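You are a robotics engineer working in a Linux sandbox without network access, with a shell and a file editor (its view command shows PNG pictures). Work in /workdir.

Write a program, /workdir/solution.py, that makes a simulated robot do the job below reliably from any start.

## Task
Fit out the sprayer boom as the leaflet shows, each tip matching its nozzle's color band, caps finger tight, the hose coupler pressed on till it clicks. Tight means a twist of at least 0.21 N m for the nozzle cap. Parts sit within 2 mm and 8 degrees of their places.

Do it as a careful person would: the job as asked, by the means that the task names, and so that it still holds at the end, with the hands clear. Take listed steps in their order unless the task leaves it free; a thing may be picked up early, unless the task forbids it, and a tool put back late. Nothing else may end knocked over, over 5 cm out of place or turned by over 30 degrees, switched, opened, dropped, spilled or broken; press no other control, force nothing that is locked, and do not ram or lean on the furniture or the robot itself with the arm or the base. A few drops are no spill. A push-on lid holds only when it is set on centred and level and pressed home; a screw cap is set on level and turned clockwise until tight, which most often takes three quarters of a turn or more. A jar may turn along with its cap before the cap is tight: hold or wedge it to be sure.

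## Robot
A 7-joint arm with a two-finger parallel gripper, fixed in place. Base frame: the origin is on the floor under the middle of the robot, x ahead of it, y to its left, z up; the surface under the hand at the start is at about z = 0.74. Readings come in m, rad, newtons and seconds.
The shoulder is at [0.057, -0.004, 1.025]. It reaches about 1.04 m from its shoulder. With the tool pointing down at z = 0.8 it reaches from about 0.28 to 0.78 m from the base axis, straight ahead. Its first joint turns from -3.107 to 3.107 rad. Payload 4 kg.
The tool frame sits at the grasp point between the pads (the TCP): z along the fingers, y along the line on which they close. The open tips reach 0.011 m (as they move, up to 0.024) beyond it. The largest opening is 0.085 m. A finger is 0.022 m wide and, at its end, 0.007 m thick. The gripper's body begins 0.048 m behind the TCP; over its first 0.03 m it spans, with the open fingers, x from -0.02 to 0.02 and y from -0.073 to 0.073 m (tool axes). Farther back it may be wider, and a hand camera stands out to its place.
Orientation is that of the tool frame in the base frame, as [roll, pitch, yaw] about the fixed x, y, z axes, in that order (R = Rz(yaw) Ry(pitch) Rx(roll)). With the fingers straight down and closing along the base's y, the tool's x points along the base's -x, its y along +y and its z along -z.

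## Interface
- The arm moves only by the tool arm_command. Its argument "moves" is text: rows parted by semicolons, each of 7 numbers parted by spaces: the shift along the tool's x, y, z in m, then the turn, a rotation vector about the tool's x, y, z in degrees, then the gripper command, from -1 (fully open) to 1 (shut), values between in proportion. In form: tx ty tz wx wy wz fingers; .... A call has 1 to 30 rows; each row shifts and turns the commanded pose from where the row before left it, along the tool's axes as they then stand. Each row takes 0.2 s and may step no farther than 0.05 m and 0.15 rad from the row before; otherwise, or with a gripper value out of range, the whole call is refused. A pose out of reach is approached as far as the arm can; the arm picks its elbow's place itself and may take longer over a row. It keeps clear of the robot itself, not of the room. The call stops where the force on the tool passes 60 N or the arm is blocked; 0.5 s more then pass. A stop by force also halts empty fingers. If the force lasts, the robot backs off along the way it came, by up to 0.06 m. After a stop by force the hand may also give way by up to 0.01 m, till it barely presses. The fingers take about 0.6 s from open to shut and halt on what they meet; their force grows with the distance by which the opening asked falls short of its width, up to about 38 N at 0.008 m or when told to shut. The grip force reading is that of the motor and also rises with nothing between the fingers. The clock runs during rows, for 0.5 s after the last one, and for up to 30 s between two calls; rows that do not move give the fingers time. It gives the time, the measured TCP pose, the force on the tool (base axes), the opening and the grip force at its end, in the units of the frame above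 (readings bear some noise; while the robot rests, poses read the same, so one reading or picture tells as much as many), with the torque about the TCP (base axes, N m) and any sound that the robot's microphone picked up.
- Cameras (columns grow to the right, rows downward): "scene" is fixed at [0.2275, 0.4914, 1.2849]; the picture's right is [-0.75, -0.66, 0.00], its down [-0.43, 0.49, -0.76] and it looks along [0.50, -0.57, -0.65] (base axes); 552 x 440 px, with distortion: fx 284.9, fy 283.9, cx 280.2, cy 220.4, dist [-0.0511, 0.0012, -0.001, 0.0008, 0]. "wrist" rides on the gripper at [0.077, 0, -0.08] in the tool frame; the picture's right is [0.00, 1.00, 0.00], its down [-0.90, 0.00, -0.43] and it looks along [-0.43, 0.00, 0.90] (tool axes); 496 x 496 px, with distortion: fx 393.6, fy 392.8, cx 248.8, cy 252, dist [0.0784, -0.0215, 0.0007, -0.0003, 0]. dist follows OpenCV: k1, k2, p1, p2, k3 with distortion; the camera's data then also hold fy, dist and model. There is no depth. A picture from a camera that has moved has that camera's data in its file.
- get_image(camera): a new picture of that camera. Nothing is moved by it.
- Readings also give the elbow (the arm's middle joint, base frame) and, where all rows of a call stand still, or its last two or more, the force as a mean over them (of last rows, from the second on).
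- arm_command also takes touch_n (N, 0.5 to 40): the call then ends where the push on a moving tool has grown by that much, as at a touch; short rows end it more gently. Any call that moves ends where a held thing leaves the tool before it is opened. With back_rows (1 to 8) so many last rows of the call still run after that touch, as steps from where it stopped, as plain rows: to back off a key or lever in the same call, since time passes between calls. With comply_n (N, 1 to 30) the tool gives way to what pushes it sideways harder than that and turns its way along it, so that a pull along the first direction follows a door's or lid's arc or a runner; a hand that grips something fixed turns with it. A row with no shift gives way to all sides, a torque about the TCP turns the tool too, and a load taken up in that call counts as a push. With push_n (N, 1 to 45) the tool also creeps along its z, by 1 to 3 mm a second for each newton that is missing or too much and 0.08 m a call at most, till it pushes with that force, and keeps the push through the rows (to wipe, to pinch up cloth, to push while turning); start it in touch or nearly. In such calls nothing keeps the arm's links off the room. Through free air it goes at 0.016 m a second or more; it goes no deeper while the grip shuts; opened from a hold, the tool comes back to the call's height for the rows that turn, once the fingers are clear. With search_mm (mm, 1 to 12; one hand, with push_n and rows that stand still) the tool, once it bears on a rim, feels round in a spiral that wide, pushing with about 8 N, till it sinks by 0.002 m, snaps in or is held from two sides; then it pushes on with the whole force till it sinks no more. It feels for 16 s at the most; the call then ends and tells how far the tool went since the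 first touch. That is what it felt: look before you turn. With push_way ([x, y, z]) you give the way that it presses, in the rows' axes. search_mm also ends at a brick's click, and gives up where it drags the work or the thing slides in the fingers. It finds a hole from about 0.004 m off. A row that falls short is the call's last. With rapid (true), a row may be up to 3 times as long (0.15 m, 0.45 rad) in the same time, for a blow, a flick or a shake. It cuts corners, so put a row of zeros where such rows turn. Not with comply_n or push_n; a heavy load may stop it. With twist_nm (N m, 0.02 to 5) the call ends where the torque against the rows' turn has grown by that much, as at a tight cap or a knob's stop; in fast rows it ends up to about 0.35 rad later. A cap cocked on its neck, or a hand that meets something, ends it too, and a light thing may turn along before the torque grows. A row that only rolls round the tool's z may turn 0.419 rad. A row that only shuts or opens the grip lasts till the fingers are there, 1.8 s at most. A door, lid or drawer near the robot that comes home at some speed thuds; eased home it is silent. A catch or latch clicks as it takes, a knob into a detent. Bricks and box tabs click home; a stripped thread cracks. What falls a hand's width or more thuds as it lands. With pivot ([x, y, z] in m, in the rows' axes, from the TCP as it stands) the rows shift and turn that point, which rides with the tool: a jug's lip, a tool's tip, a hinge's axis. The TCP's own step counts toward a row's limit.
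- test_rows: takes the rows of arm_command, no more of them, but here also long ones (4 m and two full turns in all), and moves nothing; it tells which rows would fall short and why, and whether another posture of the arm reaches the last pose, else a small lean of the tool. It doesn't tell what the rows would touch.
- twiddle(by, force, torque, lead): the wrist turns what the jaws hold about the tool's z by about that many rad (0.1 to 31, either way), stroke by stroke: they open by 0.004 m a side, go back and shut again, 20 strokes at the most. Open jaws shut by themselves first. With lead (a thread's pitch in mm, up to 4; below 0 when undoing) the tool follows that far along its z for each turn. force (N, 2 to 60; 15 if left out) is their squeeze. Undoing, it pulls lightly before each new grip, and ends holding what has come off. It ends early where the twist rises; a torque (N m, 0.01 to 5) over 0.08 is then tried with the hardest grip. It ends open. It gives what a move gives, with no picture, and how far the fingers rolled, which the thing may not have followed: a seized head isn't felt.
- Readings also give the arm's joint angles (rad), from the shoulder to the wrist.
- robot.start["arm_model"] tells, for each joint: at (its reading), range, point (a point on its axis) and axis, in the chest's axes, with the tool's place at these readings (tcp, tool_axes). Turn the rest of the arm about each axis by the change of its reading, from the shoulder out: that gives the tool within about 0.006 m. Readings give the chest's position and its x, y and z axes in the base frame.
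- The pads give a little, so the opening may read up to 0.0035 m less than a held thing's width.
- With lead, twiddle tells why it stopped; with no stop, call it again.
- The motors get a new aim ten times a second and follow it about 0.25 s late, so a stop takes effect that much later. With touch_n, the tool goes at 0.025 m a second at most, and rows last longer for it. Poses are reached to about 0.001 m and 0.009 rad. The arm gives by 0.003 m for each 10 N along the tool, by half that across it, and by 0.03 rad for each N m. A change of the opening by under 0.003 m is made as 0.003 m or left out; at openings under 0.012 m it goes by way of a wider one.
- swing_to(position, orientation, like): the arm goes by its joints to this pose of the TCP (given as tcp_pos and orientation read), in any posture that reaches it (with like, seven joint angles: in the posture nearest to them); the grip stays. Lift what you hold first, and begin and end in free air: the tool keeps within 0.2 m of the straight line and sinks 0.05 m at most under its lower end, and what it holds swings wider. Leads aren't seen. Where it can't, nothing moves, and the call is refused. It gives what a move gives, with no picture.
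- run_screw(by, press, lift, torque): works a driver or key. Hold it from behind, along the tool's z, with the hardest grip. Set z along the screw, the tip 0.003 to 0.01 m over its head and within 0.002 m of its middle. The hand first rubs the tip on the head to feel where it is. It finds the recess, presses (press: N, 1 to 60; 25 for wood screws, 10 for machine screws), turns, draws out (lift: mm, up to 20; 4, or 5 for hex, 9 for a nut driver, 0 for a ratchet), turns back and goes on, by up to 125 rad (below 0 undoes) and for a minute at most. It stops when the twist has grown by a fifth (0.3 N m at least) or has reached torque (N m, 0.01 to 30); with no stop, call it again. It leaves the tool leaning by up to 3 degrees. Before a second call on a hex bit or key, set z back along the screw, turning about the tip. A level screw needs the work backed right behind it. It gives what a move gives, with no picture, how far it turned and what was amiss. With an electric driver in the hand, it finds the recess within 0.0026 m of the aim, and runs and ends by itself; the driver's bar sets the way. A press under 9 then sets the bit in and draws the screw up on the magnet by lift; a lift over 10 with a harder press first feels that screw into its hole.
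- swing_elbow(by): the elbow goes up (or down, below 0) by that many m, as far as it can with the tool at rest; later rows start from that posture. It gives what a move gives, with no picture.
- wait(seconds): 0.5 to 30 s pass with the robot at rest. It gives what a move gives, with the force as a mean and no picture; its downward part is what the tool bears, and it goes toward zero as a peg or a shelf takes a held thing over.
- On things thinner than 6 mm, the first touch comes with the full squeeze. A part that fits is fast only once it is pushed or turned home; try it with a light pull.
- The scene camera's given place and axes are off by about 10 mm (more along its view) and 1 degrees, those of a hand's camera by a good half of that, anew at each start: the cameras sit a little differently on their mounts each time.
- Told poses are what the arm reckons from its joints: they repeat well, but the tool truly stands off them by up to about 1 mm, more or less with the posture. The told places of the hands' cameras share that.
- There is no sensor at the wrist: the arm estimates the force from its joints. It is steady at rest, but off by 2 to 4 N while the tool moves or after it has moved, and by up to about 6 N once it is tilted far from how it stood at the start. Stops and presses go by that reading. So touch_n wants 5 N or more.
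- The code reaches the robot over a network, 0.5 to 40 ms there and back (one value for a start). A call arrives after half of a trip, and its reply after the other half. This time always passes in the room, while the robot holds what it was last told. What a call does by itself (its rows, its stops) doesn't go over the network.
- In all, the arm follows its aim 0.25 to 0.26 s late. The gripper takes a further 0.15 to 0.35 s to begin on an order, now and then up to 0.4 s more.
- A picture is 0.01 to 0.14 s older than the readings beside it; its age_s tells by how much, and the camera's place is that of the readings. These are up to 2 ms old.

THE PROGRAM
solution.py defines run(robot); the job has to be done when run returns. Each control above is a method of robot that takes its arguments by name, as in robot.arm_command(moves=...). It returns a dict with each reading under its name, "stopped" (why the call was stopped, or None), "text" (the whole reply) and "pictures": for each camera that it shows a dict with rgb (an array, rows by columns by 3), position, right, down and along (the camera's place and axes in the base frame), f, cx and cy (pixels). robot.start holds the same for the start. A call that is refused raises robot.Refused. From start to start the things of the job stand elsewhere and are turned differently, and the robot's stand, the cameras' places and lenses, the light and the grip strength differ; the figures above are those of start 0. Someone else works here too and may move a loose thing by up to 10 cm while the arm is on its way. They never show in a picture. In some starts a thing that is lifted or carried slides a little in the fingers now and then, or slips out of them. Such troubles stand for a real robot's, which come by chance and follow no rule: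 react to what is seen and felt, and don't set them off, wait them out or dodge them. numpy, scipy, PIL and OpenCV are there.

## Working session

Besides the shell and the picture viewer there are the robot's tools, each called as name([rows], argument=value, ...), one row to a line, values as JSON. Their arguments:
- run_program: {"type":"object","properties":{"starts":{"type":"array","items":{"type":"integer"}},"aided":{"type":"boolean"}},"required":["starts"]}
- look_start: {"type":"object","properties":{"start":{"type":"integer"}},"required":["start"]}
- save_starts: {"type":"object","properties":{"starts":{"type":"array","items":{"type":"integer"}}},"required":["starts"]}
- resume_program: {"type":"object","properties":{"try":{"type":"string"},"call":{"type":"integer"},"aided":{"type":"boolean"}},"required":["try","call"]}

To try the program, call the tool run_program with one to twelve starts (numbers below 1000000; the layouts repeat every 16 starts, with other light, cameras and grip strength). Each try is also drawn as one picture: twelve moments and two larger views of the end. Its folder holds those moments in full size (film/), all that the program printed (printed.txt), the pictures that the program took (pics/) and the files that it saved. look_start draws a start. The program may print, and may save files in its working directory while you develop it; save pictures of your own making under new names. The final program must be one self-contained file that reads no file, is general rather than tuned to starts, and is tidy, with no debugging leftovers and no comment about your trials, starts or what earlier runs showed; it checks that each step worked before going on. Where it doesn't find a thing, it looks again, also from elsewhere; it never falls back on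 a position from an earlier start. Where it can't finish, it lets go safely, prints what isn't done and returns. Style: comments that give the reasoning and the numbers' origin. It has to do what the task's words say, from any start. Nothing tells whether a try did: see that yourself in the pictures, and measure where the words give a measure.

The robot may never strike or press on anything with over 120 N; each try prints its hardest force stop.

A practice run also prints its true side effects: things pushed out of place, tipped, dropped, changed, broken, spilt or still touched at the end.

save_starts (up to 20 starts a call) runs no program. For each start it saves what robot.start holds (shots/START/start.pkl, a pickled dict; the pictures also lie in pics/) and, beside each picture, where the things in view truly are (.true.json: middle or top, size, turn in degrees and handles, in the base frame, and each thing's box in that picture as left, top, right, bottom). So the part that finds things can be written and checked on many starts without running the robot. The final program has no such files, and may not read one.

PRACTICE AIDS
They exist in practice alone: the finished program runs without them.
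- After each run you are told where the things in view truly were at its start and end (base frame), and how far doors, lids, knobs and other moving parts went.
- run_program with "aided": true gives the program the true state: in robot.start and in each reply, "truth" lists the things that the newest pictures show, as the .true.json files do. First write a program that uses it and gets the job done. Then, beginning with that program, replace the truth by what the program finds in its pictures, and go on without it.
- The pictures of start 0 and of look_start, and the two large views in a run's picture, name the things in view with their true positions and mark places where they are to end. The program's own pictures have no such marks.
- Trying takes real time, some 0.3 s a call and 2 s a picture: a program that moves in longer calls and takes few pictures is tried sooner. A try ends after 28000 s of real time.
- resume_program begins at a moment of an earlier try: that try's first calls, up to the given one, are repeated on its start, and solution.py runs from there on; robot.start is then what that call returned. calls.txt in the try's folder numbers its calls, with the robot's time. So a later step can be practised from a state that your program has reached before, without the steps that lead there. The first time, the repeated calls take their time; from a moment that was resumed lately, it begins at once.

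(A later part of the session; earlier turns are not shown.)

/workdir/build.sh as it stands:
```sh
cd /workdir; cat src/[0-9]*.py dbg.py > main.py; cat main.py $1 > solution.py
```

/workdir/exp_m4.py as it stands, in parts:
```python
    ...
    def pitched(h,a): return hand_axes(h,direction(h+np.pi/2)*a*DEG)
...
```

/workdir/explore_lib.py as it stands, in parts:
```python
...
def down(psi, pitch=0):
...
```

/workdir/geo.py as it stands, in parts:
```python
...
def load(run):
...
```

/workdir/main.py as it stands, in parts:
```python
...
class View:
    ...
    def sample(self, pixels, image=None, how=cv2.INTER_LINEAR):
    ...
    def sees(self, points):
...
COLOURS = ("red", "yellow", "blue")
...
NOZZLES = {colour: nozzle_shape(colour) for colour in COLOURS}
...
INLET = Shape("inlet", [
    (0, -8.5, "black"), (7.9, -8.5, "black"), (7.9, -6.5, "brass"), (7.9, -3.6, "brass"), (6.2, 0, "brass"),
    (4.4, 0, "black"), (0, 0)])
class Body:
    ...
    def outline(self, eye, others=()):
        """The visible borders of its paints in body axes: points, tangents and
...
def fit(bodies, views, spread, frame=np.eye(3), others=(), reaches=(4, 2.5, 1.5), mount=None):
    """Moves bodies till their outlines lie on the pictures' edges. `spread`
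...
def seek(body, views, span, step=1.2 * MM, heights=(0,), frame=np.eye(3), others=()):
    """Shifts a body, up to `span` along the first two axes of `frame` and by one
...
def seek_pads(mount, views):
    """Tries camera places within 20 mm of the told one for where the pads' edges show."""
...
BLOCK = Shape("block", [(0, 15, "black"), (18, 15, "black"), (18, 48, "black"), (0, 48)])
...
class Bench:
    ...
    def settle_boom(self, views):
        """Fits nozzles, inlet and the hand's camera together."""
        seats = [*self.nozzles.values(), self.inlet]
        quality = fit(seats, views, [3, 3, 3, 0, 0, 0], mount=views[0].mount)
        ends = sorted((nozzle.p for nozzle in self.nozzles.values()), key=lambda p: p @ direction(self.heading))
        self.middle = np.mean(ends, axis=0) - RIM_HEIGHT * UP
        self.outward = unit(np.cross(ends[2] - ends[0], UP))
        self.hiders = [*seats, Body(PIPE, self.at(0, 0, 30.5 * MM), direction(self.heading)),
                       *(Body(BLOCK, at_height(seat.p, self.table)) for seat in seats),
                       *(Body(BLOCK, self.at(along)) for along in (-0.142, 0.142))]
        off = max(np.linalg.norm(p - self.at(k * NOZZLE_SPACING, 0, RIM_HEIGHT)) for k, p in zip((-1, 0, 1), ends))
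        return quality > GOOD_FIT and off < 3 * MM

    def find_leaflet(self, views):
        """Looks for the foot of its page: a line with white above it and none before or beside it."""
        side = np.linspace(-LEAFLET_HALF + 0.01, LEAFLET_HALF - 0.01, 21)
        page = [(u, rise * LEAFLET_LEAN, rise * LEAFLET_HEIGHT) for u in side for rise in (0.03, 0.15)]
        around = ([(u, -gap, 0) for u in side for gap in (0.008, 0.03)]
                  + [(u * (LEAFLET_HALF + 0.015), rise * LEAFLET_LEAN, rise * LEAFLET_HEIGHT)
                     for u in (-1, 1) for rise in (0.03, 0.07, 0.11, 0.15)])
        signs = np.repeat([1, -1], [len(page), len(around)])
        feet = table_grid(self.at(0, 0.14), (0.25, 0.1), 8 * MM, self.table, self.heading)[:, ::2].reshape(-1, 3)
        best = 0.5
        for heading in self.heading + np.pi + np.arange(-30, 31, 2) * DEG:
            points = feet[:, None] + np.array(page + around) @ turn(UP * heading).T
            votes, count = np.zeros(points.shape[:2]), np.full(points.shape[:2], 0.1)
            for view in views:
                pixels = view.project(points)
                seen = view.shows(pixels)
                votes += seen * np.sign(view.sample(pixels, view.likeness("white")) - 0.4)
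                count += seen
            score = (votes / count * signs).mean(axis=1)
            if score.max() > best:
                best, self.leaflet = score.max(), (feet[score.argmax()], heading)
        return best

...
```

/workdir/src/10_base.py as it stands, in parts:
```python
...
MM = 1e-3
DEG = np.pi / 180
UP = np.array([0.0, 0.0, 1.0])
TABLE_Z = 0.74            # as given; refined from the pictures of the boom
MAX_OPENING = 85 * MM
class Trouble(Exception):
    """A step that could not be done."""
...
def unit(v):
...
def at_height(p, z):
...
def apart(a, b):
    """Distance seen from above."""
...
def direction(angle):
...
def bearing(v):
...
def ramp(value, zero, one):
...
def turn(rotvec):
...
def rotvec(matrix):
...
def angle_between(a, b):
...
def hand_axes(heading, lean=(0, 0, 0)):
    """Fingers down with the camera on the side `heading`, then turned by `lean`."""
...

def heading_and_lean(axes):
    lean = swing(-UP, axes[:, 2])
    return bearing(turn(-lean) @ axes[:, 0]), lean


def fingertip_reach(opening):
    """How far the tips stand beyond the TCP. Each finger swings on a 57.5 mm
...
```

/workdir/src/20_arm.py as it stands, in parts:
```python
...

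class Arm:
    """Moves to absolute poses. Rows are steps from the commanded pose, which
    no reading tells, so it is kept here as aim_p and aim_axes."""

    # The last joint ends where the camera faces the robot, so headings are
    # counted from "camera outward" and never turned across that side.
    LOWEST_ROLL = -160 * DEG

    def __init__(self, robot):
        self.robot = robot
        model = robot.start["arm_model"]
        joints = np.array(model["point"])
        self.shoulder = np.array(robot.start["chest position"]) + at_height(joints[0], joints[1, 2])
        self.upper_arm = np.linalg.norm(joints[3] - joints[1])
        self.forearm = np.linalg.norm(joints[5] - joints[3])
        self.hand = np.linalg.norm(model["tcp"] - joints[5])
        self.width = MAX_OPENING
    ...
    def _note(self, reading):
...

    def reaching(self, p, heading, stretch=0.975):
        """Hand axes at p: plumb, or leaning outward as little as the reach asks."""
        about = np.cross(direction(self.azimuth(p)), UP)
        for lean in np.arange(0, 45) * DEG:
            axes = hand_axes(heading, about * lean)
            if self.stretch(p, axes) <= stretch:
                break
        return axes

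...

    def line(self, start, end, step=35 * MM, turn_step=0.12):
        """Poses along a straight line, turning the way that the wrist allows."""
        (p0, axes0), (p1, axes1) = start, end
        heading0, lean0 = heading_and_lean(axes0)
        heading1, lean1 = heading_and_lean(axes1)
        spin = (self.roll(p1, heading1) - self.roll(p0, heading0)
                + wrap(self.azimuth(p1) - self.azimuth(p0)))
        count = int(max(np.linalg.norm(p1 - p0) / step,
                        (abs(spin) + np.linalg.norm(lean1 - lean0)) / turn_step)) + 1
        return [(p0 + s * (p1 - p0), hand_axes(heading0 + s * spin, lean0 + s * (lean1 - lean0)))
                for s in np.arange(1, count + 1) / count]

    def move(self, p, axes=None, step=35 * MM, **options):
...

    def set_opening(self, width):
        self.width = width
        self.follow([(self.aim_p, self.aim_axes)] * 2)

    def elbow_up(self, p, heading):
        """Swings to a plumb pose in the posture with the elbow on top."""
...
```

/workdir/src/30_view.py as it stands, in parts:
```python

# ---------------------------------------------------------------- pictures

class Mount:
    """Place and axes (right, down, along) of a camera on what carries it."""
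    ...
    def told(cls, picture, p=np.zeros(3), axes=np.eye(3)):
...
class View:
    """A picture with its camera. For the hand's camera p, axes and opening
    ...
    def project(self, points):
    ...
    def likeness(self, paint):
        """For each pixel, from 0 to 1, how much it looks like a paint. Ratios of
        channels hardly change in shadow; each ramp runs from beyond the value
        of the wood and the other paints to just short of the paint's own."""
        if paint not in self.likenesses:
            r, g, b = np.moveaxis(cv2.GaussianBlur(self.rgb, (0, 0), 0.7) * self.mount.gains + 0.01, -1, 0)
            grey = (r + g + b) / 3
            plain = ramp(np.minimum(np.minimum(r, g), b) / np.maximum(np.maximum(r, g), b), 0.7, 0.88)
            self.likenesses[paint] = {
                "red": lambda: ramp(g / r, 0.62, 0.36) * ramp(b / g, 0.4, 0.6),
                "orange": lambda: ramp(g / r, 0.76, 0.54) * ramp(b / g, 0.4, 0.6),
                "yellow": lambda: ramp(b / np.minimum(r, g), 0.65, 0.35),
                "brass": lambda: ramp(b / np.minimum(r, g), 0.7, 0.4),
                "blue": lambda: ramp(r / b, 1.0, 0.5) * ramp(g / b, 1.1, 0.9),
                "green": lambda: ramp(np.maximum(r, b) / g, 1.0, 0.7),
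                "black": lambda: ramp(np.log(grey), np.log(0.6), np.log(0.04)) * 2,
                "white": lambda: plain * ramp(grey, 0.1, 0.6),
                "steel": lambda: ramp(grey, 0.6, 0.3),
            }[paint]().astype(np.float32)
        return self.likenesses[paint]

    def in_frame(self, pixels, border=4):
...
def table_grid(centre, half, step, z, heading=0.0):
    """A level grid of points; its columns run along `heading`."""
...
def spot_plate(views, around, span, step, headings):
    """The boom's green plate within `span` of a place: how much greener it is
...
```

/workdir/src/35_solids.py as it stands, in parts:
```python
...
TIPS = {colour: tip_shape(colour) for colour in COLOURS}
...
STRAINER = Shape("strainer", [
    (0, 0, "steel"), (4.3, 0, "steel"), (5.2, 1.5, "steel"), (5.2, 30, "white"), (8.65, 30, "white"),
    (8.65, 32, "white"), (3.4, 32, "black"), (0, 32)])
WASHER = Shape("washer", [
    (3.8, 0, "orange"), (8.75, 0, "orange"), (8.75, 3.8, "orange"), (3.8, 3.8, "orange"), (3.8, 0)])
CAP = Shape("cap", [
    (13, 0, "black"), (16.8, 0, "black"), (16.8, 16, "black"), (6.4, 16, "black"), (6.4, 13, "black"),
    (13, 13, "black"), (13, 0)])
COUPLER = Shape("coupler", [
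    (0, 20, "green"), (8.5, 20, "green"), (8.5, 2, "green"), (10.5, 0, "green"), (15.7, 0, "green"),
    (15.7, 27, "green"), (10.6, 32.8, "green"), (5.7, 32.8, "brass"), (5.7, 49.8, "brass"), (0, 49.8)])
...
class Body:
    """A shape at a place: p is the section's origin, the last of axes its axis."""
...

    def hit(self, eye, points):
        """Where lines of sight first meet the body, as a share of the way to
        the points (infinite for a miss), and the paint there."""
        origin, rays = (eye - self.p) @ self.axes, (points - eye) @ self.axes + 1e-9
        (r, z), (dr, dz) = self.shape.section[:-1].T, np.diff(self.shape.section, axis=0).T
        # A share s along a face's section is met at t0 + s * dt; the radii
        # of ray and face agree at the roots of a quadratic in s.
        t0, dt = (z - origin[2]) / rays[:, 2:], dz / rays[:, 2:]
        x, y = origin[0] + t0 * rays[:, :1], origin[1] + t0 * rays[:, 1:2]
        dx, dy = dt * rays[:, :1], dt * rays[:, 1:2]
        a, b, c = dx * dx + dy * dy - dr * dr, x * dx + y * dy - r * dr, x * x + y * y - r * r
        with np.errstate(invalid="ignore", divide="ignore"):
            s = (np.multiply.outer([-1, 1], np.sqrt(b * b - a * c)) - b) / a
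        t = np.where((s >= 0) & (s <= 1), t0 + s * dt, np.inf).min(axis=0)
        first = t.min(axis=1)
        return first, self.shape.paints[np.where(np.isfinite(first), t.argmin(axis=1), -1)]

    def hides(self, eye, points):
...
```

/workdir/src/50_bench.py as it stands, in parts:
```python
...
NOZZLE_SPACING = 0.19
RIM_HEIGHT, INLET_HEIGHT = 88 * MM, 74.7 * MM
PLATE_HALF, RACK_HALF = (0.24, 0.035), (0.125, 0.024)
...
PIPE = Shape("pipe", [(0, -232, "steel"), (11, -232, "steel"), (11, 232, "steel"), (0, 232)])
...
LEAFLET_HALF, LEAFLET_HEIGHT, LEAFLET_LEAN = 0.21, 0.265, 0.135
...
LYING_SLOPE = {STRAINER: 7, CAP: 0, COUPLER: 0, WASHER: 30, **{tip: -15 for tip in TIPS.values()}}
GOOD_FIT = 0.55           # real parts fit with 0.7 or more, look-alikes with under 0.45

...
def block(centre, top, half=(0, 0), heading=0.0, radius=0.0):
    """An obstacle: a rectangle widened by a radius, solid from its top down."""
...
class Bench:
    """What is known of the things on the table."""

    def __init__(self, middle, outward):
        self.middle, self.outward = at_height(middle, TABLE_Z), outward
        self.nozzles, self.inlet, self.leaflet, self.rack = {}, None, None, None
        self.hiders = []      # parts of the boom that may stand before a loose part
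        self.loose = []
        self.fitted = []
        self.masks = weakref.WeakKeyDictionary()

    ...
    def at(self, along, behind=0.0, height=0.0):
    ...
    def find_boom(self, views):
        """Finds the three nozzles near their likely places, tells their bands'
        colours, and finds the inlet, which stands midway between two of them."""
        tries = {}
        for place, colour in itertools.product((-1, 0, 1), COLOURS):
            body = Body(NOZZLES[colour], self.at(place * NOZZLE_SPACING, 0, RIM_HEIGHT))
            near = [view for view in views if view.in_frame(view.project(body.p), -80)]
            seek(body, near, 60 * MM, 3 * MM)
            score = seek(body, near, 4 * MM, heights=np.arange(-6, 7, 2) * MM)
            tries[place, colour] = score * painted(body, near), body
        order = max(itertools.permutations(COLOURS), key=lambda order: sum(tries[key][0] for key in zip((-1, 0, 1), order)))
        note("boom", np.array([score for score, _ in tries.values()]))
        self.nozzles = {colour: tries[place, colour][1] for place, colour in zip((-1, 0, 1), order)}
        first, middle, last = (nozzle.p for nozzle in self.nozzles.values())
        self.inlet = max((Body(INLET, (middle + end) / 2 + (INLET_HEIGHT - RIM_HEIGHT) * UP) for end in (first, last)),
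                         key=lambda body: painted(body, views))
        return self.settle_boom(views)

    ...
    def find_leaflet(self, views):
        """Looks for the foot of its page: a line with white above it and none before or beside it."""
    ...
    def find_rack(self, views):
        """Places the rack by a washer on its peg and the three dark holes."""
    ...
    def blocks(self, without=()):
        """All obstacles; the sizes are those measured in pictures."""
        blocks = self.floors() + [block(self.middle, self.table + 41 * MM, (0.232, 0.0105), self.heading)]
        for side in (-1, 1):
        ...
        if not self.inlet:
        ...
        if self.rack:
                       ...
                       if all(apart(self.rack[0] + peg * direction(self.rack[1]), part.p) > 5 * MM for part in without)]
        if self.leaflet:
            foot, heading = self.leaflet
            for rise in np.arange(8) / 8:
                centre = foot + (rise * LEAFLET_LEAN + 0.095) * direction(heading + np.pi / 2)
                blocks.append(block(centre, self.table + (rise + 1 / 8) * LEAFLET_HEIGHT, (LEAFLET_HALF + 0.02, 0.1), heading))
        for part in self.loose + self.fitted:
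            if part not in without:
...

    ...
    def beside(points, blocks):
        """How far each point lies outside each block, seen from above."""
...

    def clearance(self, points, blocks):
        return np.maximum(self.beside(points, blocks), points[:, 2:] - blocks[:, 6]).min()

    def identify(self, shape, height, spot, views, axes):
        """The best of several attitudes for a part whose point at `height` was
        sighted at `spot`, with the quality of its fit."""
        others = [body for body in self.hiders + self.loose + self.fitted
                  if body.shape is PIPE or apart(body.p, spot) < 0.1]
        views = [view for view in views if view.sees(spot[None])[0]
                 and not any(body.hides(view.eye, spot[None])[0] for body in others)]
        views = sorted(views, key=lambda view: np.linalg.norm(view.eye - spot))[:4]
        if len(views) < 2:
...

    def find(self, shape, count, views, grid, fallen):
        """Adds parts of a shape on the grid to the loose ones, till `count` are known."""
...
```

```bash
cd /workdir && python - <<'E'
s=open('src/10_base.py').read()
s=s.replace('''def heading_and_lean''','''def pitched(heading, pitch):
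    """Hand axes turned about the closing line; a positive pitch lowers the camera."""
    return hand_axes(heading, pitch * direction(heading + np.pi / 2))


def heading_and_lean''')
open('src/10_base.py','w').write(s)

s=open('src/20_arm.py').read()
i=s.index('    def reaching');j=s.index('    def line')
s=s[:i]+'''    def ease(self, p, axes):
        """How far a pose is from the arm's limits, with the elbow on top: under 0
        is too near, 1 is easy. The wrist bends by 117 degrees at most and is
        helpless when straight; the joints beside it end at 175 degrees."""
        to_wrist = p - self.hand * axes[:, 2] - self.shoulder
        span = np.linalg.norm(to_wrist)
        side = unit(np.cross(UP, to_wrist))
        cosine = (self.forearm ** 2 + span ** 2 - self.upper_arm ** 2) / (2 * self.forearm * span)
        forearm = turn(side * np.arccos(np.clip(cosine, -1, 1))) @ to_wrist
        hinge, bend = np.cross(forearm, axes[:, 2]), angle_between(forearm, axes[:, 2]) / DEG
        roll = max(angle_between(hinge, -axes[:, 1]), abs(self.roll(p, heading_and_lean(axes)[0]))) / DEG
        stretch = self.stretch(p, axes)
        return min(1, (self.MOST_STRETCH - stretch) / 0.04, (stretch - self.LEAST_STRETCH) / 0.04, (112 - bend) / 10,
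                   (bend - 20) / 15, (100 - angle_between(hinge, side) / DEG) / 20, (155 - roll) / 20)

    def within_reach(self, p, axes):
        """The pose, leaning outward or inward as little as the arm's length asks."""
        about = np.cross(direction(self.azimuth(p)), UP)
        for _ in range(45):
            stretch = self.stretch(p, axes)
            if self.LEAST_STRETCH <= stretch <= self.MOST_STRETCH:
                break
            axes = turn(about * DEG * np.sign(stretch - self.LEAST_STRETCH)) @ axes
        return p, axes

    def follow(self, poses, **options):
        """Runs through the poses, in rows short enough to be taken. Returns
        whether all of them were run."""
        rows = []
        p, axes = self.aim_p, self.aim_axes
        for next_p, next_axes in poses:
            shift, spin = next_p - p, rotvec(axes.T @ next_axes)
            count = int(max(np.linalg.norm(shift) / 0.048, np.linalg.norm(spin) / 0.145)) + 1
            for _ in range(count):
                numbers = [*axes.T @ shift / count, *spin / count / DEG, 1 - 2 * self.width / MAX_OPENING]
                p, axes = p + shift / count, axes @ turn(spin / count)
                rows.append((" ".join(f"{number:.6f}" for number in numbers), p, axes))
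        for first in range(0, len(rows), 30):
            batch = rows[first:first + 30]
            self._note(self.robot.arm_command(moves="; ".join(row[0] for row in batch), **options))
            _, self.aim_p, self.aim_axes = batch[-1]
            if self.reading["stopped"] or "out of reach" in self.reading["text"]:
                note("  STOP", self.reading["stopped"], self.reading["text"].split("]]")[-1].replace("\\n", " ")[:150], self.p, self.force, self.reading["joint angles"])
                self.aim_p, self.aim_axes = self.p, self.axes
                return False
        return True

'''+s[j:]
s=s.replace('''    LOWEST_ROLL = -160 * DEG
''','''    LOWEST_ROLL = -160 * DEG
    LEAST_STRETCH, MOST_STRETCH = 0.36, 0.975       # just inside the elbow's range
''')
s=s.replace('''    def set_opening''','''    def feel_to(self, p, axes=None):
        """Moves gently, ending at a touch. Returns whether the way was free."""
        return self.move(p, axes, step=5 * MM, touch_n=TOUCH)

    def settle(self, p, axes, point):
        """Comes down to a pose so that a point of the tool stands within 0.3 mm of
        its place. Friction in the joints swallows corrections under 1 mm, so each
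        one is made on a new way down. Returns whether the way was free."""
        aim = p
        for lift in (5 * MM, 0, 0, 0, 0):
            if not self.feel_to(aim + lift * UP, axes):
                return False
            error = p + lift * UP + axes @ point - self.p - self.axes @ point
            note("   settle", lift, error / MM)
            if not lift and np.linalg.norm(error * [1, 1, 0.7]) < 0.3 * MM:
                break
            aim = aim + error
        return True

    def set_opening''')
s=s.replace('''        for lift in (5 * MM, 0, 0, 0, 0):
            if not self.feel_to(aim + lift * UP, axes):
                return False
''','''        for lift in (4 * MM, 0, 0, 0, 0):
            way = [(aim + height * UP, axes) for height in (4 * MM, 4 * MM, (4 * MM + lift) / 2, lift, lift)]
            if not self.follow(self.line((self.aim_p, self.aim_axes), way[0], 5 * MM) + way[1:], touch_n=TOUCH):
                return False
''')
s=s.replace('''class Arm:''','''TOUCH = 8                 # N; the force reading wanders by up to 6 N in free air


class Arm:''')
open('src/20_arm.py','w').write(s)

s=open('src/35_solids.py').read()
s=s.replace('''    def hit(self''','''    def carried(self, p=np.zeros(3), axes=np.eye(3)):
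        """A copy, taken from the axes of a tool at this pose to the base frame."""
        return Body(self.shape, p + axes @ self.p, axes @ self.axis)

    def hit(self''')
open('src/35_solids.py','w').write(s)

s=open('src/30_view.py').read()
s=s.replace('''"red": lambda: ramp(g / r, 0.62, 0.36) * ramp(b / g, 0.4, 0.6),''','''"red": lambda: ramp(g / r, 0.56, 0.36) * ramp(b / g, 0.4, 0.6),''')
s=s.replace('''ramp(g / r, 0.76, 0.54) * ramp(b / g, 0.4, 0.6),''','''ramp(g / r, 0.76, 0.54) * ramp(g / r, 0.30, 0.39) * ramp(b / g, 0.4, 0.6),''')
open('src/30_view.py','w').write(s)

s=open('src/50_bench.py').read()
s=s.replace('''            near = [view for view in views if view.in_frame(view.project(body.p), -80)]
            seek(body, near, 60 * MM, 3 * MM)
            score = seek(body, near, 4 * MM, heights=np.arange(-6, 7, 2) * MM)
''','''            near = [view for view in views if view.in_frame(view.project(body.p))]
            score = seek(body, near, 12 * MM, 1.5 * MM, heights=np.arange(-6, 7, 3) * MM)
''')
s=s.replace('''        if self.leaflet:
            foot, heading = self.leaflet
            for rise in np.arange(8) / 8:
                centre = foot + (rise * LEAFLET_LEAN + 0.095) * direction(heading + np.pi / 2)
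                blocks.append(block(centre, self.table + (rise + 1 / 8) * LEAFLET_HEIGHT, (LEAFLET_HALF + 0.02, 0.1), heading))
''','''        # Till the leaflet is found it may stand anywhere behind the plate.
        foot, heading = self.leaflet or (self.at(0, PLATE_HALF[1]), self.heading + np.pi)
        half = LEAFLET_HALF + (0.02 if self.leaflet else 0.3)
        for rise in np.arange(8) / 8:
            centre = foot + (rise * LEAFLET_LEAN + 0.095) * direction(heading + np.pi / 2)
            blocks.append(block(centre, self.table + (rise + 1 / 8) * LEAFLET_HEIGHT, (half, 0.1), heading))
''')
s=s.replace('''    def clearance(self, points, blocks):
        return np.maximum(self.beside(points, blocks), points[:, 2:] - blocks[:, 6]).min()
''','''    def clearance(self, points, blocks):
        """The least gap between points and blocks, counted up to 30 mm."""
        least = 30 * MM
        for first in range(0, len(points), 200):
            some = points[first:first + 200]
            centre = some.mean(axis=0)
            near = blocks[(self.beside(centre[None], blocks)[0] < apart(some, centre).max() + least)
                          & (blocks[:, 6] > some[:, 2].min() - least)]
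            least = np.maximum(self.beside(some, near), some[:, 2:] - near[:, 6]).min(initial=least)
        return least
''')
open('src/50_bench.py','w').write(s)
E
cat > src/60_plan.py <<'E'


# ------------------------------------------------------------------- grips

# Cross sections (z, x from, x to, y from, y to) in mm: of a finger, from the
# middle of its pad's tip edge, and of the hand with its camera, from the TCP.
FINGER = [(0, -11, 11, 0, 8), (-8, -11, 11, 0, 13), (-36, -13, 13, 0, 27), (-38, -19.5, 19.5, 0, 28), (-50, -20, 20, 0, 34)]
HAND = [(-28, -22, 22, -58, 58), (-46, -24, 24, -77, 77), (-75, -26, 26, -78, 78), (-83, -68, 52, -72, 72),
        (-135, -68, 102, -55, 55), (-200, -58, 102, -58, 58), (-340, -60, 60, -60, 60)]
CAMERA = [(-60, 24, 128, -38, 38), (-140, 24, 128, -54, 54)]

# Where a part is gripped, in mm: its width, the height on it, and how far
# behind the fingertips that point lies. Small parts are held by the very
# tips, since the pads do not fit into a nozzle.
HOLDS = {STRAINER: (17.3, 31, 3.8), WASHER: (17.5, 1.9, 1.9), CAP: (33.6, 10.5, 6.5), COUPLER: (31.4, 19, 9),
         **{tip: (12, 9.5, 3.8) for tip in TIPS.values()}}
HOVER = 75 * MM           # a part or seat is first looked at from this far above
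HEADING_STEP = 7.5 * DEG


def skin(sections, step):
    """Points about `step` mm apart on the first section and the sides."""
    sections = np.array(sections, float)
    points = []
    for a, b in zip(sections, sections[1:]):
        for z, x0, x1, y0, y1 in np.linspace(a, b, int((a[0] - b[0]) / (1.5 * step)) + 1, endpoint=False):
            xs, ys = (np.linspace(low, high, int((high - low) / step) + 2) for low, high in ((x0, x1), (y0, y1)))
            points += [(x, y, z) for x in xs for y in ys if z == sections[0, 0] or x in (x0, x1) or y in (y0, y1)]
    return np.array(points) * MM


@functools.lru_cache(maxsize=None)
def hand_points(opening):
    finger = skin(FINGER, 6) + [0, opening / 2, fingertip_reach(opening)]
    return np.concatenate([finger, finger * [1, -1, 1], skin(CAMERA, 18), skin(HAND, 18)])


class Grip:
    """A way to hold a part: with the part upright, the hand is pitched by
    `pitch`, and the gripped point lies `offset` from the pads' middle line."""

    def __init__(self, shape, pitch, offset):
        self.width, height, depth = np.array(HOLDS[shape]) * MM
        self.point = np.array([offset, 0, fingertip_reach(self.width) - depth])
        axis = pitched(0, pitch).T @ UP
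        self.part = Body(shape, self.point - height * axis, axis)       # in tool axes

    @property
    def pitch(self):
        return np.arctan2(-self.part.axis[0], -self.part.axis[2])

    def pose(self, body, heading):
        """The tool's pose when the part is where `body` is."""
        axes = body.carried().axes @ pitched(heading, self.pitch)
        return body.p - axes @ self.part.p, axes


class Stance:
    """The hand at a part: where it takes it or lets it go."""

    def __init__(self, body, heading, opening, lift, cost):
        self.body, self.heading, self.opening, self.lift, self.cost = body, heading, opening, lift, cost

    def pose(self, grip, above=0.0):
        p, axes = grip.pose(self.body, self.heading)
        return p + (self.lift + above) * UP, axes


class Planner:
    """Chooses grips that the arm can reach and that keep the hand off everything else."""

    def __init__(self, arm, bench, mount):
        self.arm, self.bench, self.mount = arm, bench, mount

    def stances(self, grip, body, seat=None, without=()):
        """For each heading, clockwise through the wrist's range, a stance or None.
        With a `seat`, the hand stays as much higher as its pads need to clear it."""
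        arm, bench = self.arm, self.bench
        floor = bench.floor(body.middle)
        blocks = bench.blocks([body, *without])
        blocks = blocks[blocks[:, 6] > floor + MM]
        if seat:
            own = apart(blocks[:, :3], seat.p) < 3 * MM
            blocks, below = blocks[~own], blocks[own]
        if abs(body.axis[2]) > 0.9:
            headings = arm.azimuth(body.p) + np.arange(20, -21, -1) * HEADING_STEP
        else:
            headings = bearing(body.axis) + np.array([0, np.pi])        # the pads close level
        for heading in headings:
            p, axes = grip.pose(body, heading)
            ease = min(arm.ease(p, axes), arm.ease(p + HOVER * UP, axes))
            shut = p + hand_points(grip.width) @ axes.T
            if ease < 0 or shut[:, 2].min() < floor + 0.7 * MM:
                yield None
                continue
            lift = 0.0
            if seat:
                over = bench.beside(shut, below) < 0.5 * MM
                lift = (below[:, 6] + 0.7 * MM - shut[:, 2:])[over].max(initial=0)
            eye = p + axes @ self.mount.place + HOVER / 2 * UP
            hidden = not seat and any(other.hides(eye, body.middle[None])[0] for other in bench.near(body.p, [body]))
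            cost = 1.5 * (1 - ease) + 2 * hidden + lift / (5 * MM) + 0.1 * abs(arm.roll(p, heading_and_lean(axes)[0]))
            best = None
            # A narrower opening is the last resort in a tight place.
            for spare, penalty in ((12 * MM, 0), (7 * MM, 0.6), (4 * MM, 1.5)):
                gap = bench.clearance(p + lift * UP + hand_points(grip.width + spare) @ axes.T, blocks)
                total = cost + penalty + 3 * ramp(gap, 10 * MM, MM) ** 2
                if gap > MM and (best is None or total < best.cost):
                    best = Stance(body, heading, grip.width + spare, lift, total)
                if not -4 * MM < gap < 6 * MM:
                    break
            yield best

    def best_stance(self, *where):
        return min(filter(None, self.stances(*where)), key=lambda stance: stance.cost, default=None)

    def transfer(self, part, goal, seat=None):
        """The easiest (cost, grip, stance to take, stance to let go) that brings a
        part to a goal, or None. The hand leans by 55 degrees at most."""
        tilts = np.array([angle_between(UP, body.axis) for body in (part, goal)])
        pitches = tilts.mean() + np.arange(-55, 56, 5) * DEG
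        best = None
        for pitch in sorted(pitches[pitches > -DEG], key=lambda pitch: abs(pitch - tilts).max()):
            lean = abs(pitch - tilts).max()
            if lean > 56 * DEG or (best and lean / (15 * DEG) > best[0]):
                break
            for side, offset in itertools.product((-1, 1) if pitch > DEG else (1,), (0, 5 * MM, -5 * MM)):
                grip = Grip(part.shape, side * pitch, offset)
                take = grip.fits() and self.best_stance(grip, part)
                give = take and self.best_stance(grip, goal, seat, [part])
                if give:
                    cost = lean / (15 * DEG) + 0.3 * (offset != 0) + take.cost + give.cost
                    if not best or cost < best[0]:
                        best = (cost, grip, take, give)
        return best

    def stroke(self, cap, nozzle):
        """The grip and the run of stances for the best clockwise stroke on a cap."""
        strokes = []
        for pitch in np.array([0, -10, 10, -20, 20, -28, 28, -35]) * DEG:
            grip = Grip(CAP, pitch, 0)
            for usable, run in itertools.groupby(self.stances(grip, cap, nozzle), lambda stance: bool(stance) and stance.cost < 2.2):
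                if usable:
                    run = list(run)
                    strokes.append((len(run) / (1 + abs(pitch) / (30 * DEG)), grip, run))
        if not strokes:
            raise Trouble("no room to turn the cap")
        return max(strokes, key=lambda stroke: stroke[0])[1:]
E
python - <<'E'
s=open('/workdir/src/60_plan.py').read()
s=s.replace('''    def pose(self, body, heading):''','''    def fits(self):
        """Whether the pads stay off any collar that is wider than the grip."""
        across = np.cross(self.part.axis, [0, 1, 0])
        for radius, height in self.part.shape.section:
            if 2 * radius > self.width + MM:
                chord = self.part.at(height) + np.outer(np.linspace(-1, 1, 9), across) * np.sqrt(radius ** 2 - self.width ** 2 / 4)
                if np.any((abs(chord[:, 0]) < 12 * MM) & (chord[:, 2] < fingertip_reach(self.width) + 0.8 * MM)):
                    return False
        return True

    def pose(self, body, heading):''')
open('/workdir/src/60_plan.py','w').write(s)
s=open('/workdir/src/50_bench.py').read()
s=s.replace('''        others = [body for body in self.hiders + self.loose + self.fitted
                  if body.shape is PIPE or apart(body.p, spot) < 0.1]
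''','''        others = self.near(spot)
''')
s=s.replace('''    def identify(''','''    def near(self, p, without=()):
        """The bodies that may hide something at p."""
        return [body for body in self.hiders + self.loose + self.fitted if body not in without
                and (abs((p - body.p) @ self.outward) if body.shape is PIPE else apart(body.p, p)) < 0.08]

    def identify(''')
open('/workdir/src/50_bench.py','w').write(s)
E
cat > src/70_job.py <<'E'


# --------------------------------------------------------------------- job

# Height of a seated part's foot over the rim of its nozzle or the top of the inlet.
SEATED = {STRAINER: -38 * MM, WASHER: -6 * MM, CAP: -12.3 * MM, COUPLER: -19 * MM, **{tip: -2.2 * MM for tip in TIPS.values()}}
THREAD_START = -8 * MM    # where the foot of an unturned cap rests
THREAD_PITCH = 1.5 * MM
WOOD = np.array([0.72, 0.62, 0.485])      # the table's colour, by which the pictures are balanced


class Fitter:
    def __init__(self, robot):
        self.robot, self.arm = robot, Arm(robot)
        self.mount = Mount.told(robot.start["pictures"]["wrist"], self.arm.p, self.arm.axes)
        self.bench = self.planner = None
        self.grip = None      # while a part is held

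    # ---- moving and looking

    def snap(self):
        reading = self.robot.get_image(camera="wrist")
        keep(self, reading)
        return View(reading["pictures"]["wrist"], self.mount, self.arm.p, self.arm.axes, self.arm.opening)

    def travel(self, p, axes):
        """Goes up, across at the lowest height that is clear, and down. Loose
        parts may stand anywhere, so all the table counts as 32 mm high."""
        arm, bench = self.arm, self.bench
        blocks = np.vstack([bench.blocks(), block(bench.middle, bench.table + STRAINER.height, radius=2)])
        points = hand_points(max(arm.width, round(arm.opening, 3)))
        if self.grip:
            part = self.grip.part
            points = np.vstack([points, [part.at(height) + part.axes @ direction(angle) * radius
                                         for radius, height in part.shape.section for angle in range(6)]])
        for height in np.arange(max(arm.aim_p[2], p[2]), 1.3, 0.015):
            corners = [(arm.aim_p, arm.aim_axes), (at_height(arm.aim_p, height), arm.aim_axes), (at_height(p, height), axes), (p, axes)]
            legs = [[arm.within_reach(*pose) for pose in arm.line(a, b) + [b]] for a, b in zip(corners, corners[1:])]
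            if all(bench.clearance(q + points @ turned.T, blocks) > 15 * MM for q, turned in legs[1]):
                if not arm.follow(sum(legs, [])):
                    raise Trouble(f"a move ended early ({arm.reading['stopped']})")
                return
        raise Trouble("no clear way")

    def look(self, target, distance, heading, pitch):
        """A picture of a place, from the nearest pose to the wished one that is easy and clear."""
        blocks, points = self.bench.blocks(), hand_points(self.arm.width)
        changes = itertools.product((0, 20, -20, 45, -45, 90, -90), (0, -10, 10, -20, 20), (0, 0.03, 0.07))
        for veer, nod, back in sorted(changes, key=lambda change: np.abs(change) @ [1 / 30, 1 / 10, 1 / 0.03]):
            axes = pitched(heading + veer * DEG, pitch + nod * DEG)
            sight = self.mount.place + (distance + back) * self.mount.axes[:, 2]
            about = np.cross(direction(self.arm.azimuth(target)), UP)
            for _ in range(20):
                if self.arm.stretch(target - axes @ sight, axes) > 0.95:
                    axes = turn(2 * DEG * about) @ axes
            p = target - axes @ sight
            if self.arm.ease(p, axes) > 0.3 and self.bench.clearance(p + points @ axes.T, blocks) > 18 * MM:
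                self.travel(p, axes)
                return self.snap()
        raise Trouble("no pose to look from")

    def survey(self):
        """Finds the boom, the leaflet and the parts, and corrects the hand's camera."""
        arm = self.arm
        arm.move(at_height(arm.p, 1.1))
        for azimuth in (0, 0.7, -0.7, 0):
            # The arm itself may hide the plate from the scene camera.
            picture = self.robot.get_image(camera="scene")["pictures"]["scene"]
            score, middle, heading = spot_plate([View(picture, Mount.told(picture))], arm.shoulder, 0.95, 5 * MM, np.arange(0, 180, 3) * DEG)
            if score > GREEN_PLATE:
                azimuth = arm.azimuth(middle)
            arm.elbow_up(at_height(arm.shoulder + 0.4 * direction(azimuth), 1.08), azimuth)
            if score > GREEN_PLATE:
                break
        else:
            raise Trouble("the boom is not to be seen")
        self.bench = bench = Bench(middle, heading, arm.shoulder)
        ahead = bearing(bench.outward)
        arm.width = 70 * MM
        places = np.linspace(-0.34, 0.34, 5)
        views = [self.look(bench.at(along, 0.03), 0.32, ahead, -25 * DEG) for along in places]
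        views += [self.look(bench.at(along, -0.17), 0.3, ahead - 2 * along, 0) for along in places[::-1]]
        self.mount.gains = WOOD / np.median(np.concatenate([view.rgb[:300:4, ::4].reshape(-1, 3) for view in views]), axis=0)
        score, middle, heading = spot_plate(views, middle, 0.08, 2.5 * MM, heading + np.arange(-8, 8.1, 0.5) * DEG)
        self.bench = bench = Bench(middle, heading, arm.shoulder)
        self.planner = Planner(arm, bench, self.mount)
        note("leaflet", bench.find_leaflet(views), score)
        arm.width = 50 * MM
        close = [self.look(bench.at(along * NOZZLE_SPACING, 0, RIM_HEIGHT - 0.02), 0.2, ahead + veer * DEG, 10 * DEG)
                 for veer, alongs in ((-110, (-0.9, 0, 0.9)), (0, (0.75, -0.75)), (110, (-0.9, 0, 0.9))) for along in alongs]
        pad_views = views[5::2] + close[::3]
        seek_pads(self.mount, pad_views)
        q = fit([], pad_views, [0] * 6, reaches=(5, 3, 2, 1.5), mount=self.mount)
        note("pads", q)
        note("boom", bench.find_boom(close), bench.middle, self.mount.place)
        note("leaflet", bench.find_leaflet(views))
        grid = table_grid(bench.at(0, -0.07), (0.5, 0.26), 3 * MM, bench.table, bench.heading)
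        for shape, count in STOCK.items():
            bench.find(shape, count, views + close, grid, shape is COUPLER)
            if shape is WASHER:
                bench.find_rack(views)
        stash("survey", self)
E
python - <<'E'
s=open('/workdir/src/50_bench.py').read()
s=s.replace('''    def __init__(self, middle, outward):
        self.middle, self.outward = at_height(middle, TABLE_Z), outward
''','''    def __init__(self, middle, heading, shoulder):
        across = direction(heading + np.pi / 2)
        self.middle, self.outward = at_height(middle, TABLE_Z), across * np.sign(across @ (middle - shoulder))
''')
s=s.replace('''GOOD_FIT =''','''STOCK = {**{tip: 1 for tip in TIPS.values()}, WASHER: 3, CAP: 3, COUPLER: 1, STRAINER: 3}
GREEN_PLATE = 0.3         # the plate scores about 0.5, since the pipe hides the rest of it
GOOD_FIT =''')
open('/workdir/src/50_bench.py','w').write(s)
E
cat > dbg.py <<'E'


import os, pickle, time
np.set_printoptions(suppress=True, precision=4, linewidth=220)
NOTES, KEPT, STASH, T0 = [], [], [], time.time()
LIVE = not os.path.exists('src')
def note(*a):
    s = " ".join(f"{x:.3f}" if isinstance(x, (float, np.floating)) else str(x) for x in a)
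    NOTES.append(s)
    if LIVE:
        with open('log.txt', 'a') as f: print(s, file=f)
def plain(b): return b and (b.shape.name, b.p.copy(), b.axis.copy())
def state(F):
    B = F.bench
    return dict(mount=(F.mount.place, F.mount.axes, F.mount.gains), held=F.grip and plain(F.grip.part), wall=time.time() - T0, cpu=time.process_time(), t=F.arm.reading['t'],
                bench=B and dict(middle=B.middle, outward=B.outward, nozzles={k: plain(v) for k, v in B.nozzles.items()}, inlet=plain(B.inlet), leaflet=B.leaflet, rack=B.rack,
                                 loose=[plain(b) for b in B.loose], fitted=[plain(b) for b in B.fitted]))
def dump():
    if LIVE: pickle.dump((KEPT, STASH), open('kept.pkl', 'wb'))
def keep(F, r):
    import inspect
    KEPT.append(dict(cam={k: v for k, v in r['pictures']['wrist'].items() if k != 'rgb'}, p=F.arm.p, axes=F.arm.axes, opening=F.arm.opening, truth=r.get('truth'), keys=list(r),
                     q=F.arm.reading['joint angles'], who=[f.function for f in inspect.stack(0)[2:6]], **state(F)))
    dump()
def stash(tag, F, *more):
    STASH.append(dict(tag=tag, n=len(KEPT), more=[plain(m) if isinstance(m, Body) else m for m in more], **state(F))); dump()
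E
cat > exp_s.py <<'E'

def run(robot):
    F=Fitter(robot)
    F.survey()
E
sh build.sh exp_s.py; python -c "import solution as s; print(len(s.hand_points(.03)))"
```

```text
844
```

run_program(starts=[0,1,3], aided=true)

```text
start 0: the program ran to its end; ended at 75 s after 40 calls; force stops 0; side effects: none; picture: runs/017_start0/film.png
truly, at the start (base frame, m): nozzle strainer middle [0.416, 0.317, 0.756], turned -97.0 degrees; sealing washer middle [0.514, 0.279, 0.769], turned -94.0 degrees; red spray tip middle [0.446, 0.166, 0.748], turned 163.0 degrees; nozzle strainer middle [0.505, 0.018, 0.756], turned -42.0 degrees; sealing washer middle [0.511, 0.24, 0.769], turned -94.0 degrees; yellow spray tip middle [0.466, 0.094, 0.748], turned -65.0 degrees; nozzle strainer middle [0.5, 0.455, 0.756], turned -38.0 degrees; sealing washer middle [0.509, 0.2, 0.769], turned -94.0 degrees; blue spray tip middle [0.518, 0.076, 0.748], turned 118.0 degrees; nozzle cap middle [0.423, -0.03, 0.748], turned -149.0 degrees; nozzle cap middle [0.336, 0.036, 0.748], turned 30.0 degrees; nozzle cap middle [0.364, -0.036, 0.748], turned -162.0 degrees; hose coupler middle [0.402, 0.051, 0.755], turned -171.0 degrees; leaflet middle [0.768, 0.02, 0.873], turned -82.0 degrees; nozzle rack middle [0.515, 0.299, 0.756], turned -94.0 degrees
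truly, at the end (base frame, m): nozzle strainer middle [0.416, 0.317, 0.756], turned -97.0 degrees; sealing washer middle [0.514, 0.279, 0.769], turned -94.0 degrees; red spray tip middle [0.446, 0.166, 0.748], turned 163.0 degrees; nozzle strainer middle [0.505, 0.018, 0.756], turned -42.0 degrees; sealing washer middle [0.511, 0.24, 0.769], turned -94.0 degrees; yellow spray tip middle [0.466, 0.094, 0.748], turned -65.0 degrees; nozzle strainer middle [0.5, 0.455, 0.756], turned -38.0 degrees; sealing washer middle [0.509, 0.2, 0.769], turned -94.0 degrees; blue spray tip middle [0.518, 0.076, 0.748], turned 118.0 degrees; nozzle cap middle [0.423, -0.03, 0.748], turned -149.0 degrees; nozzle cap middle [0.336, 0.036, 0.748], turned 30.0 degrees; nozzle cap middle [0.364, -0.036, 0.748], turned -162.0 degrees; hose coupler middle [0.402, 0.051, 0.755], turned -171.0 degrees; nozzle rack middle [0.515, 0.299, 0.756], turned -94.0 degrees; leaflet middle [0.768, 0.02, 0.873], turned -82.0 degrees

start 1: the program ran to its end; ended at 69 s after 39 calls; force stops 0; side effects: none; picture: runs/017_start1/film.png
truly, at the start (base frame, m): sealing washer middle [0.402, -0.554, 0.769], turned 178.0 degrees; red spray tip middle [0.267, -0.527, 0.748], turned 99.0 degrees; nozzle strainer middle [0.224, -0.672, 0.764], turned -135.0 degrees; sealing washer middle [0.362, -0.552, 0.769], turned 178.0 degrees; yellow spray tip middle [0.206, -0.547, 0.748], turned 26.0 degrees; nozzle strainer middle [0.495, -0.494, 0.756], turned 14.0 degrees; sealing washer middle [0.322, -0.55, 0.769], turned 178.0 degrees; blue spray tip middle [0.007, -0.63, 0.748], turned -103.0 degrees; nozzle cap middle [0.4, -0.48, 0.748], turned 161.0 degrees; nozzle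 cap middle [0.01, -0.566, 0.748], turned -151.0 degrees; nozzle cap middle [0.148, -0.5, 0.748], turned -55.0 degrees; hose coupler middle [0.239, -0.611, 0.755], turned 27.0 degrees
truly, at the end (base frame, m): nozzle strainer middle [0.333, -0.627, 0.756], turned 90.0 degrees; nozzle cap middle [0.4, -0.48, 0.748], turned 161.0 degrees; nozzle cap middle [0.01, -0.566, 0.748], turned -151.0 degrees; nozzle cap middle [0.148, -0.5, 0.748], turned -55.0 degrees; hose coupler middle [0.239, -0.611, 0.755], turned 27.0 degrees; nozzle rack middle [0.422, -0.554, 0.756], turned 178.0 degrees; leaflet middle [0.333, -0.897, 0.873], turned 177.0 degrees

start 3: the program ran to its end; ended at 72 s after 39 calls; force stops 0; side effects: none; picture: runs/017_start3/film.png
truly, at the start (base frame, m): nozzle strainer middle [0.719, 0.443, 0.756], turned 19.0 degrees; sealing washer middle [0.646, 0.338, 0.769], turned -96.0 degrees; red spray tip middle [0.634, 0.133, 0.748], turned -163.0 degrees; nozzle strainer middle [0.626, 0.199, 0.756], turned 107.0 degrees; yellow spray tip middle [0.517, 0.254, 0.748], turned 151.0 degrees; nozzle strainer middle [0.543, 0.419, 0.756], turned 114.0 degrees; blue spray tip middle [0.537, 0.012, 0.748], turned -98.0 degrees; nozzle cap middle [0.581, 0.066, 0.748], turned 178.0 degrees; nozzle cap middle [0.554, -0.097, 0.748], turned -163.0 degrees; nozzle cap middle [0.579, 0.13, 0.748], turned -128.0 degrees; hose coupler middle [0.65, -0.163, 0.755], turned 173.0 degrees
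truly, at the end (base frame, m): nozzle strainer middle [0.719, 0.443, 0.756], turned 19.0 degrees; sealing washer middle [0.646, 0.338, 0.769], turned -96.0 degrees; red spray tip middle [0.634, 0.133, 0.748], turned -163.0 degrees; nozzle strainer middle [0.626, 0.199, 0.756], turned 107.0 degrees; sealing washer middle [0.642, 0.299, 0.769], turned -96.0 degrees; yellow spray tip middle [0.517, 0.254, 0.748], turned 151.0 degrees; nozzle strainer middle [0.543, 0.419, 0.756], turned 114.0 degrees; sealing washer middle [0.638, 0.259, 0.769], turned -96.0 degrees; nozzle cap middle [0.581, 0.066, 0.748], turned 178.0 degrees; nozzle cap middle [0.554, -0.097, 0.748], turned -163.0 degrees; nozzle cap middle [0.579, 0.13, 0.748], turned -128.0 degrees; hose coupler middle [0.65, -0.163, 0.755], turned 173.0 degrees; nozzle rack middle [0.648, 0.358, 0.756], turned -96.0 degrees; leaflet middle [0.965, 0.158, 0.873], turned -82.0 degrees
```

```bash
cd /workdir && cat > data.py <<'E'
import pickle,glob,os,json,time,sys,types
from main import *
import main
from viz import grid
from PIL import Image
np.set_printoptions(suppress=True,precision=2,linewidth=200)
SH={'nozzle strainer':STRAINER,'sealing washer':WASHER,'nozzle cap':CAP,'hose coupler':COUPLER,**{f'{c} spray tip':TIPS[c] for c in COLOURS}}
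NAME={s.name:s for s in [*SH.values(),*NOZZLES.values(),INLET]}
def body(b): return b and Body(NAME[b[0]],b[1],b[2])
SHOULDER=np.array([.057,-.004,1.025])
class Run:
    def __init__(s,name):
        s.dir='runs/'+name;s.kept,s.stash=pickle.load(open(s.dir+'/kept.pkl','rb'))
        s.files=sorted(glob.glob(s.dir+'/pics/*_wrist.png'));s.files=s.files[len(s.files)-len(s.kept):] if len(s.files)>len(s.kept) else s.files
        m=(s.stash or s.kept)[-1]['mount'];s.mount=Mount(*m[:2]);s.mount.gains=m[2]
    def view(s,i,mount=None):
        k=s.kept[i];return View(dict(k['cam'],rgb=np.array(Image.open(s.files[i]).convert('RGB'))),mount or s.mount,k['p'],k['axes'],k['opening'])
    def truth(s,idx): return list({(t['name'],tuple(np.round(t['centre'],2))):t for i in idx for t in s.kept[i]['truth'] or []}.values())
def bench_of(st):
    d=st['bench'];B=Bench(d['middle'],bearing(d['outward'])+np.pi/2,SHOULDER);B.middle=d['middle']
    B.nozzles={k:body(v) for k,v in d['nozzles'].items()};B.inlet=body(d['inlet']);B.leaflet=d['leaflet'];B.rack=d['rack']
    B.loose=[body(b) for b in d['loose']];B.fitted=[body(b) for b in d['fitted']]
    if B.inlet: B.model_boom()
    return B
def fake_arm():
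    return Arm(types.SimpleNamespace(start=pickle.load(open('shots/0/start.pkl','rb'))))
def crop(v,bodies,half=None,size=300,others=(),gam=1,dots=True):
    b=bodies[0];c3=b.at(b.shape.section[:,1].min()/2+b.shape.section[:,1].max()/2);c=v.project(c3[None])[0]
    half=(half or 30*MM)*v.focal[0]/np.linalg.norm(c3-v.eye);k=size/2/half
    g=np.stack(np.meshgrid(np.arange(size),np.arange(size)),-1)/k+c-half
    im=np.ascontiguousarray((255*(np.clip(v.sample(g,how=cv2.INTER_CUBIC),0,255)/255)**gam).astype(np.uint8))
    for b,col in zip(bodies if dots else [],[(0,255,255),(255,0,255),(0,255,0),(255,255,0)]):
        P,T,pa=b.outline(v.eye,others);P=b.p+P@b.axes.T
        for u in (v.project(P[v.sees(P)])-c+half)*k: cv2.circle(im,tuple(int(round(x)) for x in u),1 if size>250 else 0,col,-1)
    return im
E
python - <<'E'
s=open('/workdir/src/50_bench.py').read()
a='''        self.hiders = [*seats, Body(PIPE, self.at(0, 0, 30.5 * MM), direction(self.heading)),
                       *(Body(BLOCK, at_height(seat.p, self.table)) for seat in seats),
                       *(Body(BLOCK, self.at(along)) for along in (-0.142, 0.142))]
'''
s=s.replace(a,"        self.model_boom()\n")
s=s.replace("    def find_leaflet","    def model_boom(self):\n        seats = [*self.nozzles.values(), self.inlet]\n"+a+"\n    def find_leaflet")
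open('/workdir/src/50_bench.py','w').write(s)
E
sh build.sh exp_s.py; for s in 0 1 3; do cut -c1-110 runs/017_start$s/log.txt | awk '/^find/{printf "%s:%s ", $2, $NF; next}{print}'; echo; done; ls runs/017_start0/pics | head -5; python - <<'E'
from data import *
r=Run('017_start1');print(r.kept[0]['keys'],len(r.files),len(r.kept),r.stash[-1]['wall'],r.stash[-1]['cpu']);print(r.kept[3]['cam'],r.kept[3]['p']*1e3)
print(np.array([k['q'] for k in r.kept]))
grid([r.view(i).rgb.astype(np.uint8) for i in range(18)],'v/a.png',6,.5)
E
```

```text
leaflet 0.868 0.612
pads 0.977
boom [0.     0.     0.7004 0.     0.7322 0.     0.6827 0.0329 0.    ]
boom True [0.5898 0.1004 0.7403] [ 0.083  -0.0035 -0.08  ]
leaflet 0.830
red:0.946 yellow:0.987 blue:0.995 washer:0.860 washer:0.874 washer:0.920 cap:0.873 cap:0.934 cap:0.862 coupler:0.940 strainer:0.779 strainer:0.975 strainer:0.918 
leaflet 0.719 0.546
pads 0.965
boom [0.     0.     0.6713 0.     0.7356 0.     0.6747 0.0042 0.    ]
boom True [ 0.2501 -0.6898  0.7395] [ 0.083   0.0027 -0.0767]
leaflet 0.743
red:0.993 yellow:0.985 blue:0.987 washer:0.928 washer:0.921 washer:0.920 cap:0.872 cap:0.865 cap:0.804 coupler:0.884 strainer:0.986 strainer:0.927 strainer:0.983 
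leaflet 0.851 0.574
pads 0.943
boom [0.     0.     0.6641 0.     0.7163 0.     0.6602 0.0131 0.    ]
boom True [0.7395 0.1501 0.7391] [ 0.0707 -0.0041 -0.0708]
leaflet 0.840
red:0.973 yellow:0.966 blue:0.968 washer:0.851 washer:0.876 washer:0.901 cap:0.719 cap:0.743 cap:0.800 coupler:0.921 strainer:0.790 strainer:0.812 strainer:0.897 
000_scene.json
000_scene.png
000_wrist.json
000_wrist.png
002_scene.json
['stopped', 'text', 'taken', 'truth', 'pictures'] 18 18 68.57289433479309 16.04649961
{'position': array([ 0.43, -0.71,  1.06]), 'right': array([-1.,  0.,  0.]), 'down': array([0.  , 1.  , 0.01]), 'along': array([-0.  ,  0.01, -1.  ]), 'f': 393.6, 'cx': 248.8, 'cy': 252.0, 'fy': 392.8, 'dist': array([ 0.08, -0.02,  0.  , -0.  ,  0.  ]), 'model': 'radial', 'age_s': 0.056} [ 430.1 -675.5  955.8]
[[-1.75  0.69  0.15  1.25 -0.29  0.8   0.43]
 [-1.38  0.66  0.25  1.33 -0.21  0.74  0.09]
 [-1.06  0.74  0.33  1.17 -0.12  0.84 -0.26]
 [-0.86  0.97  0.39  0.71 -0.1   1.12 -0.52]
 [-0.63  1.03  0.47  0.72 -0.07  0.91 -0.8 ]
 [-0.72  0.98  0.38  0.69 -0.35  1.33 -1.28]
 [-0.91  0.97  0.32  0.68 -0.27  1.51 -0.79]
 [-1.11  0.77  0.26  1.09 -0.18  1.3  -0.23]
 [-1.39  0.68  0.19  1.25 -0.13  1.22  0.35]
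 [-1.7   0.68  0.12  1.25 -0.08  1.21  0.93]
 [-1.47  1.    0.57  0.77 -0.65  1.45 -1.62]
 [-1.23  1.04  0.57  0.69 -0.65  1.45 -1.9 ]
 [-0.99  1.03  0.56  0.74 -0.68  1.24 -2.08]
 [-1.08  1.01  0.28  0.71 -0.35  1.2  -0.26]
 [-1.41  0.99  0.31  0.7  -0.28  1.4   0.04]
 [-1.41  0.99  0.05  0.71  0.13  1.4   1.77]
 [-1.16  1.01  0.06  0.68  0.13  1.35  1.51]
 [-0.94  1.02  0.08  0.71  0.14  1.15  1.26]]
```

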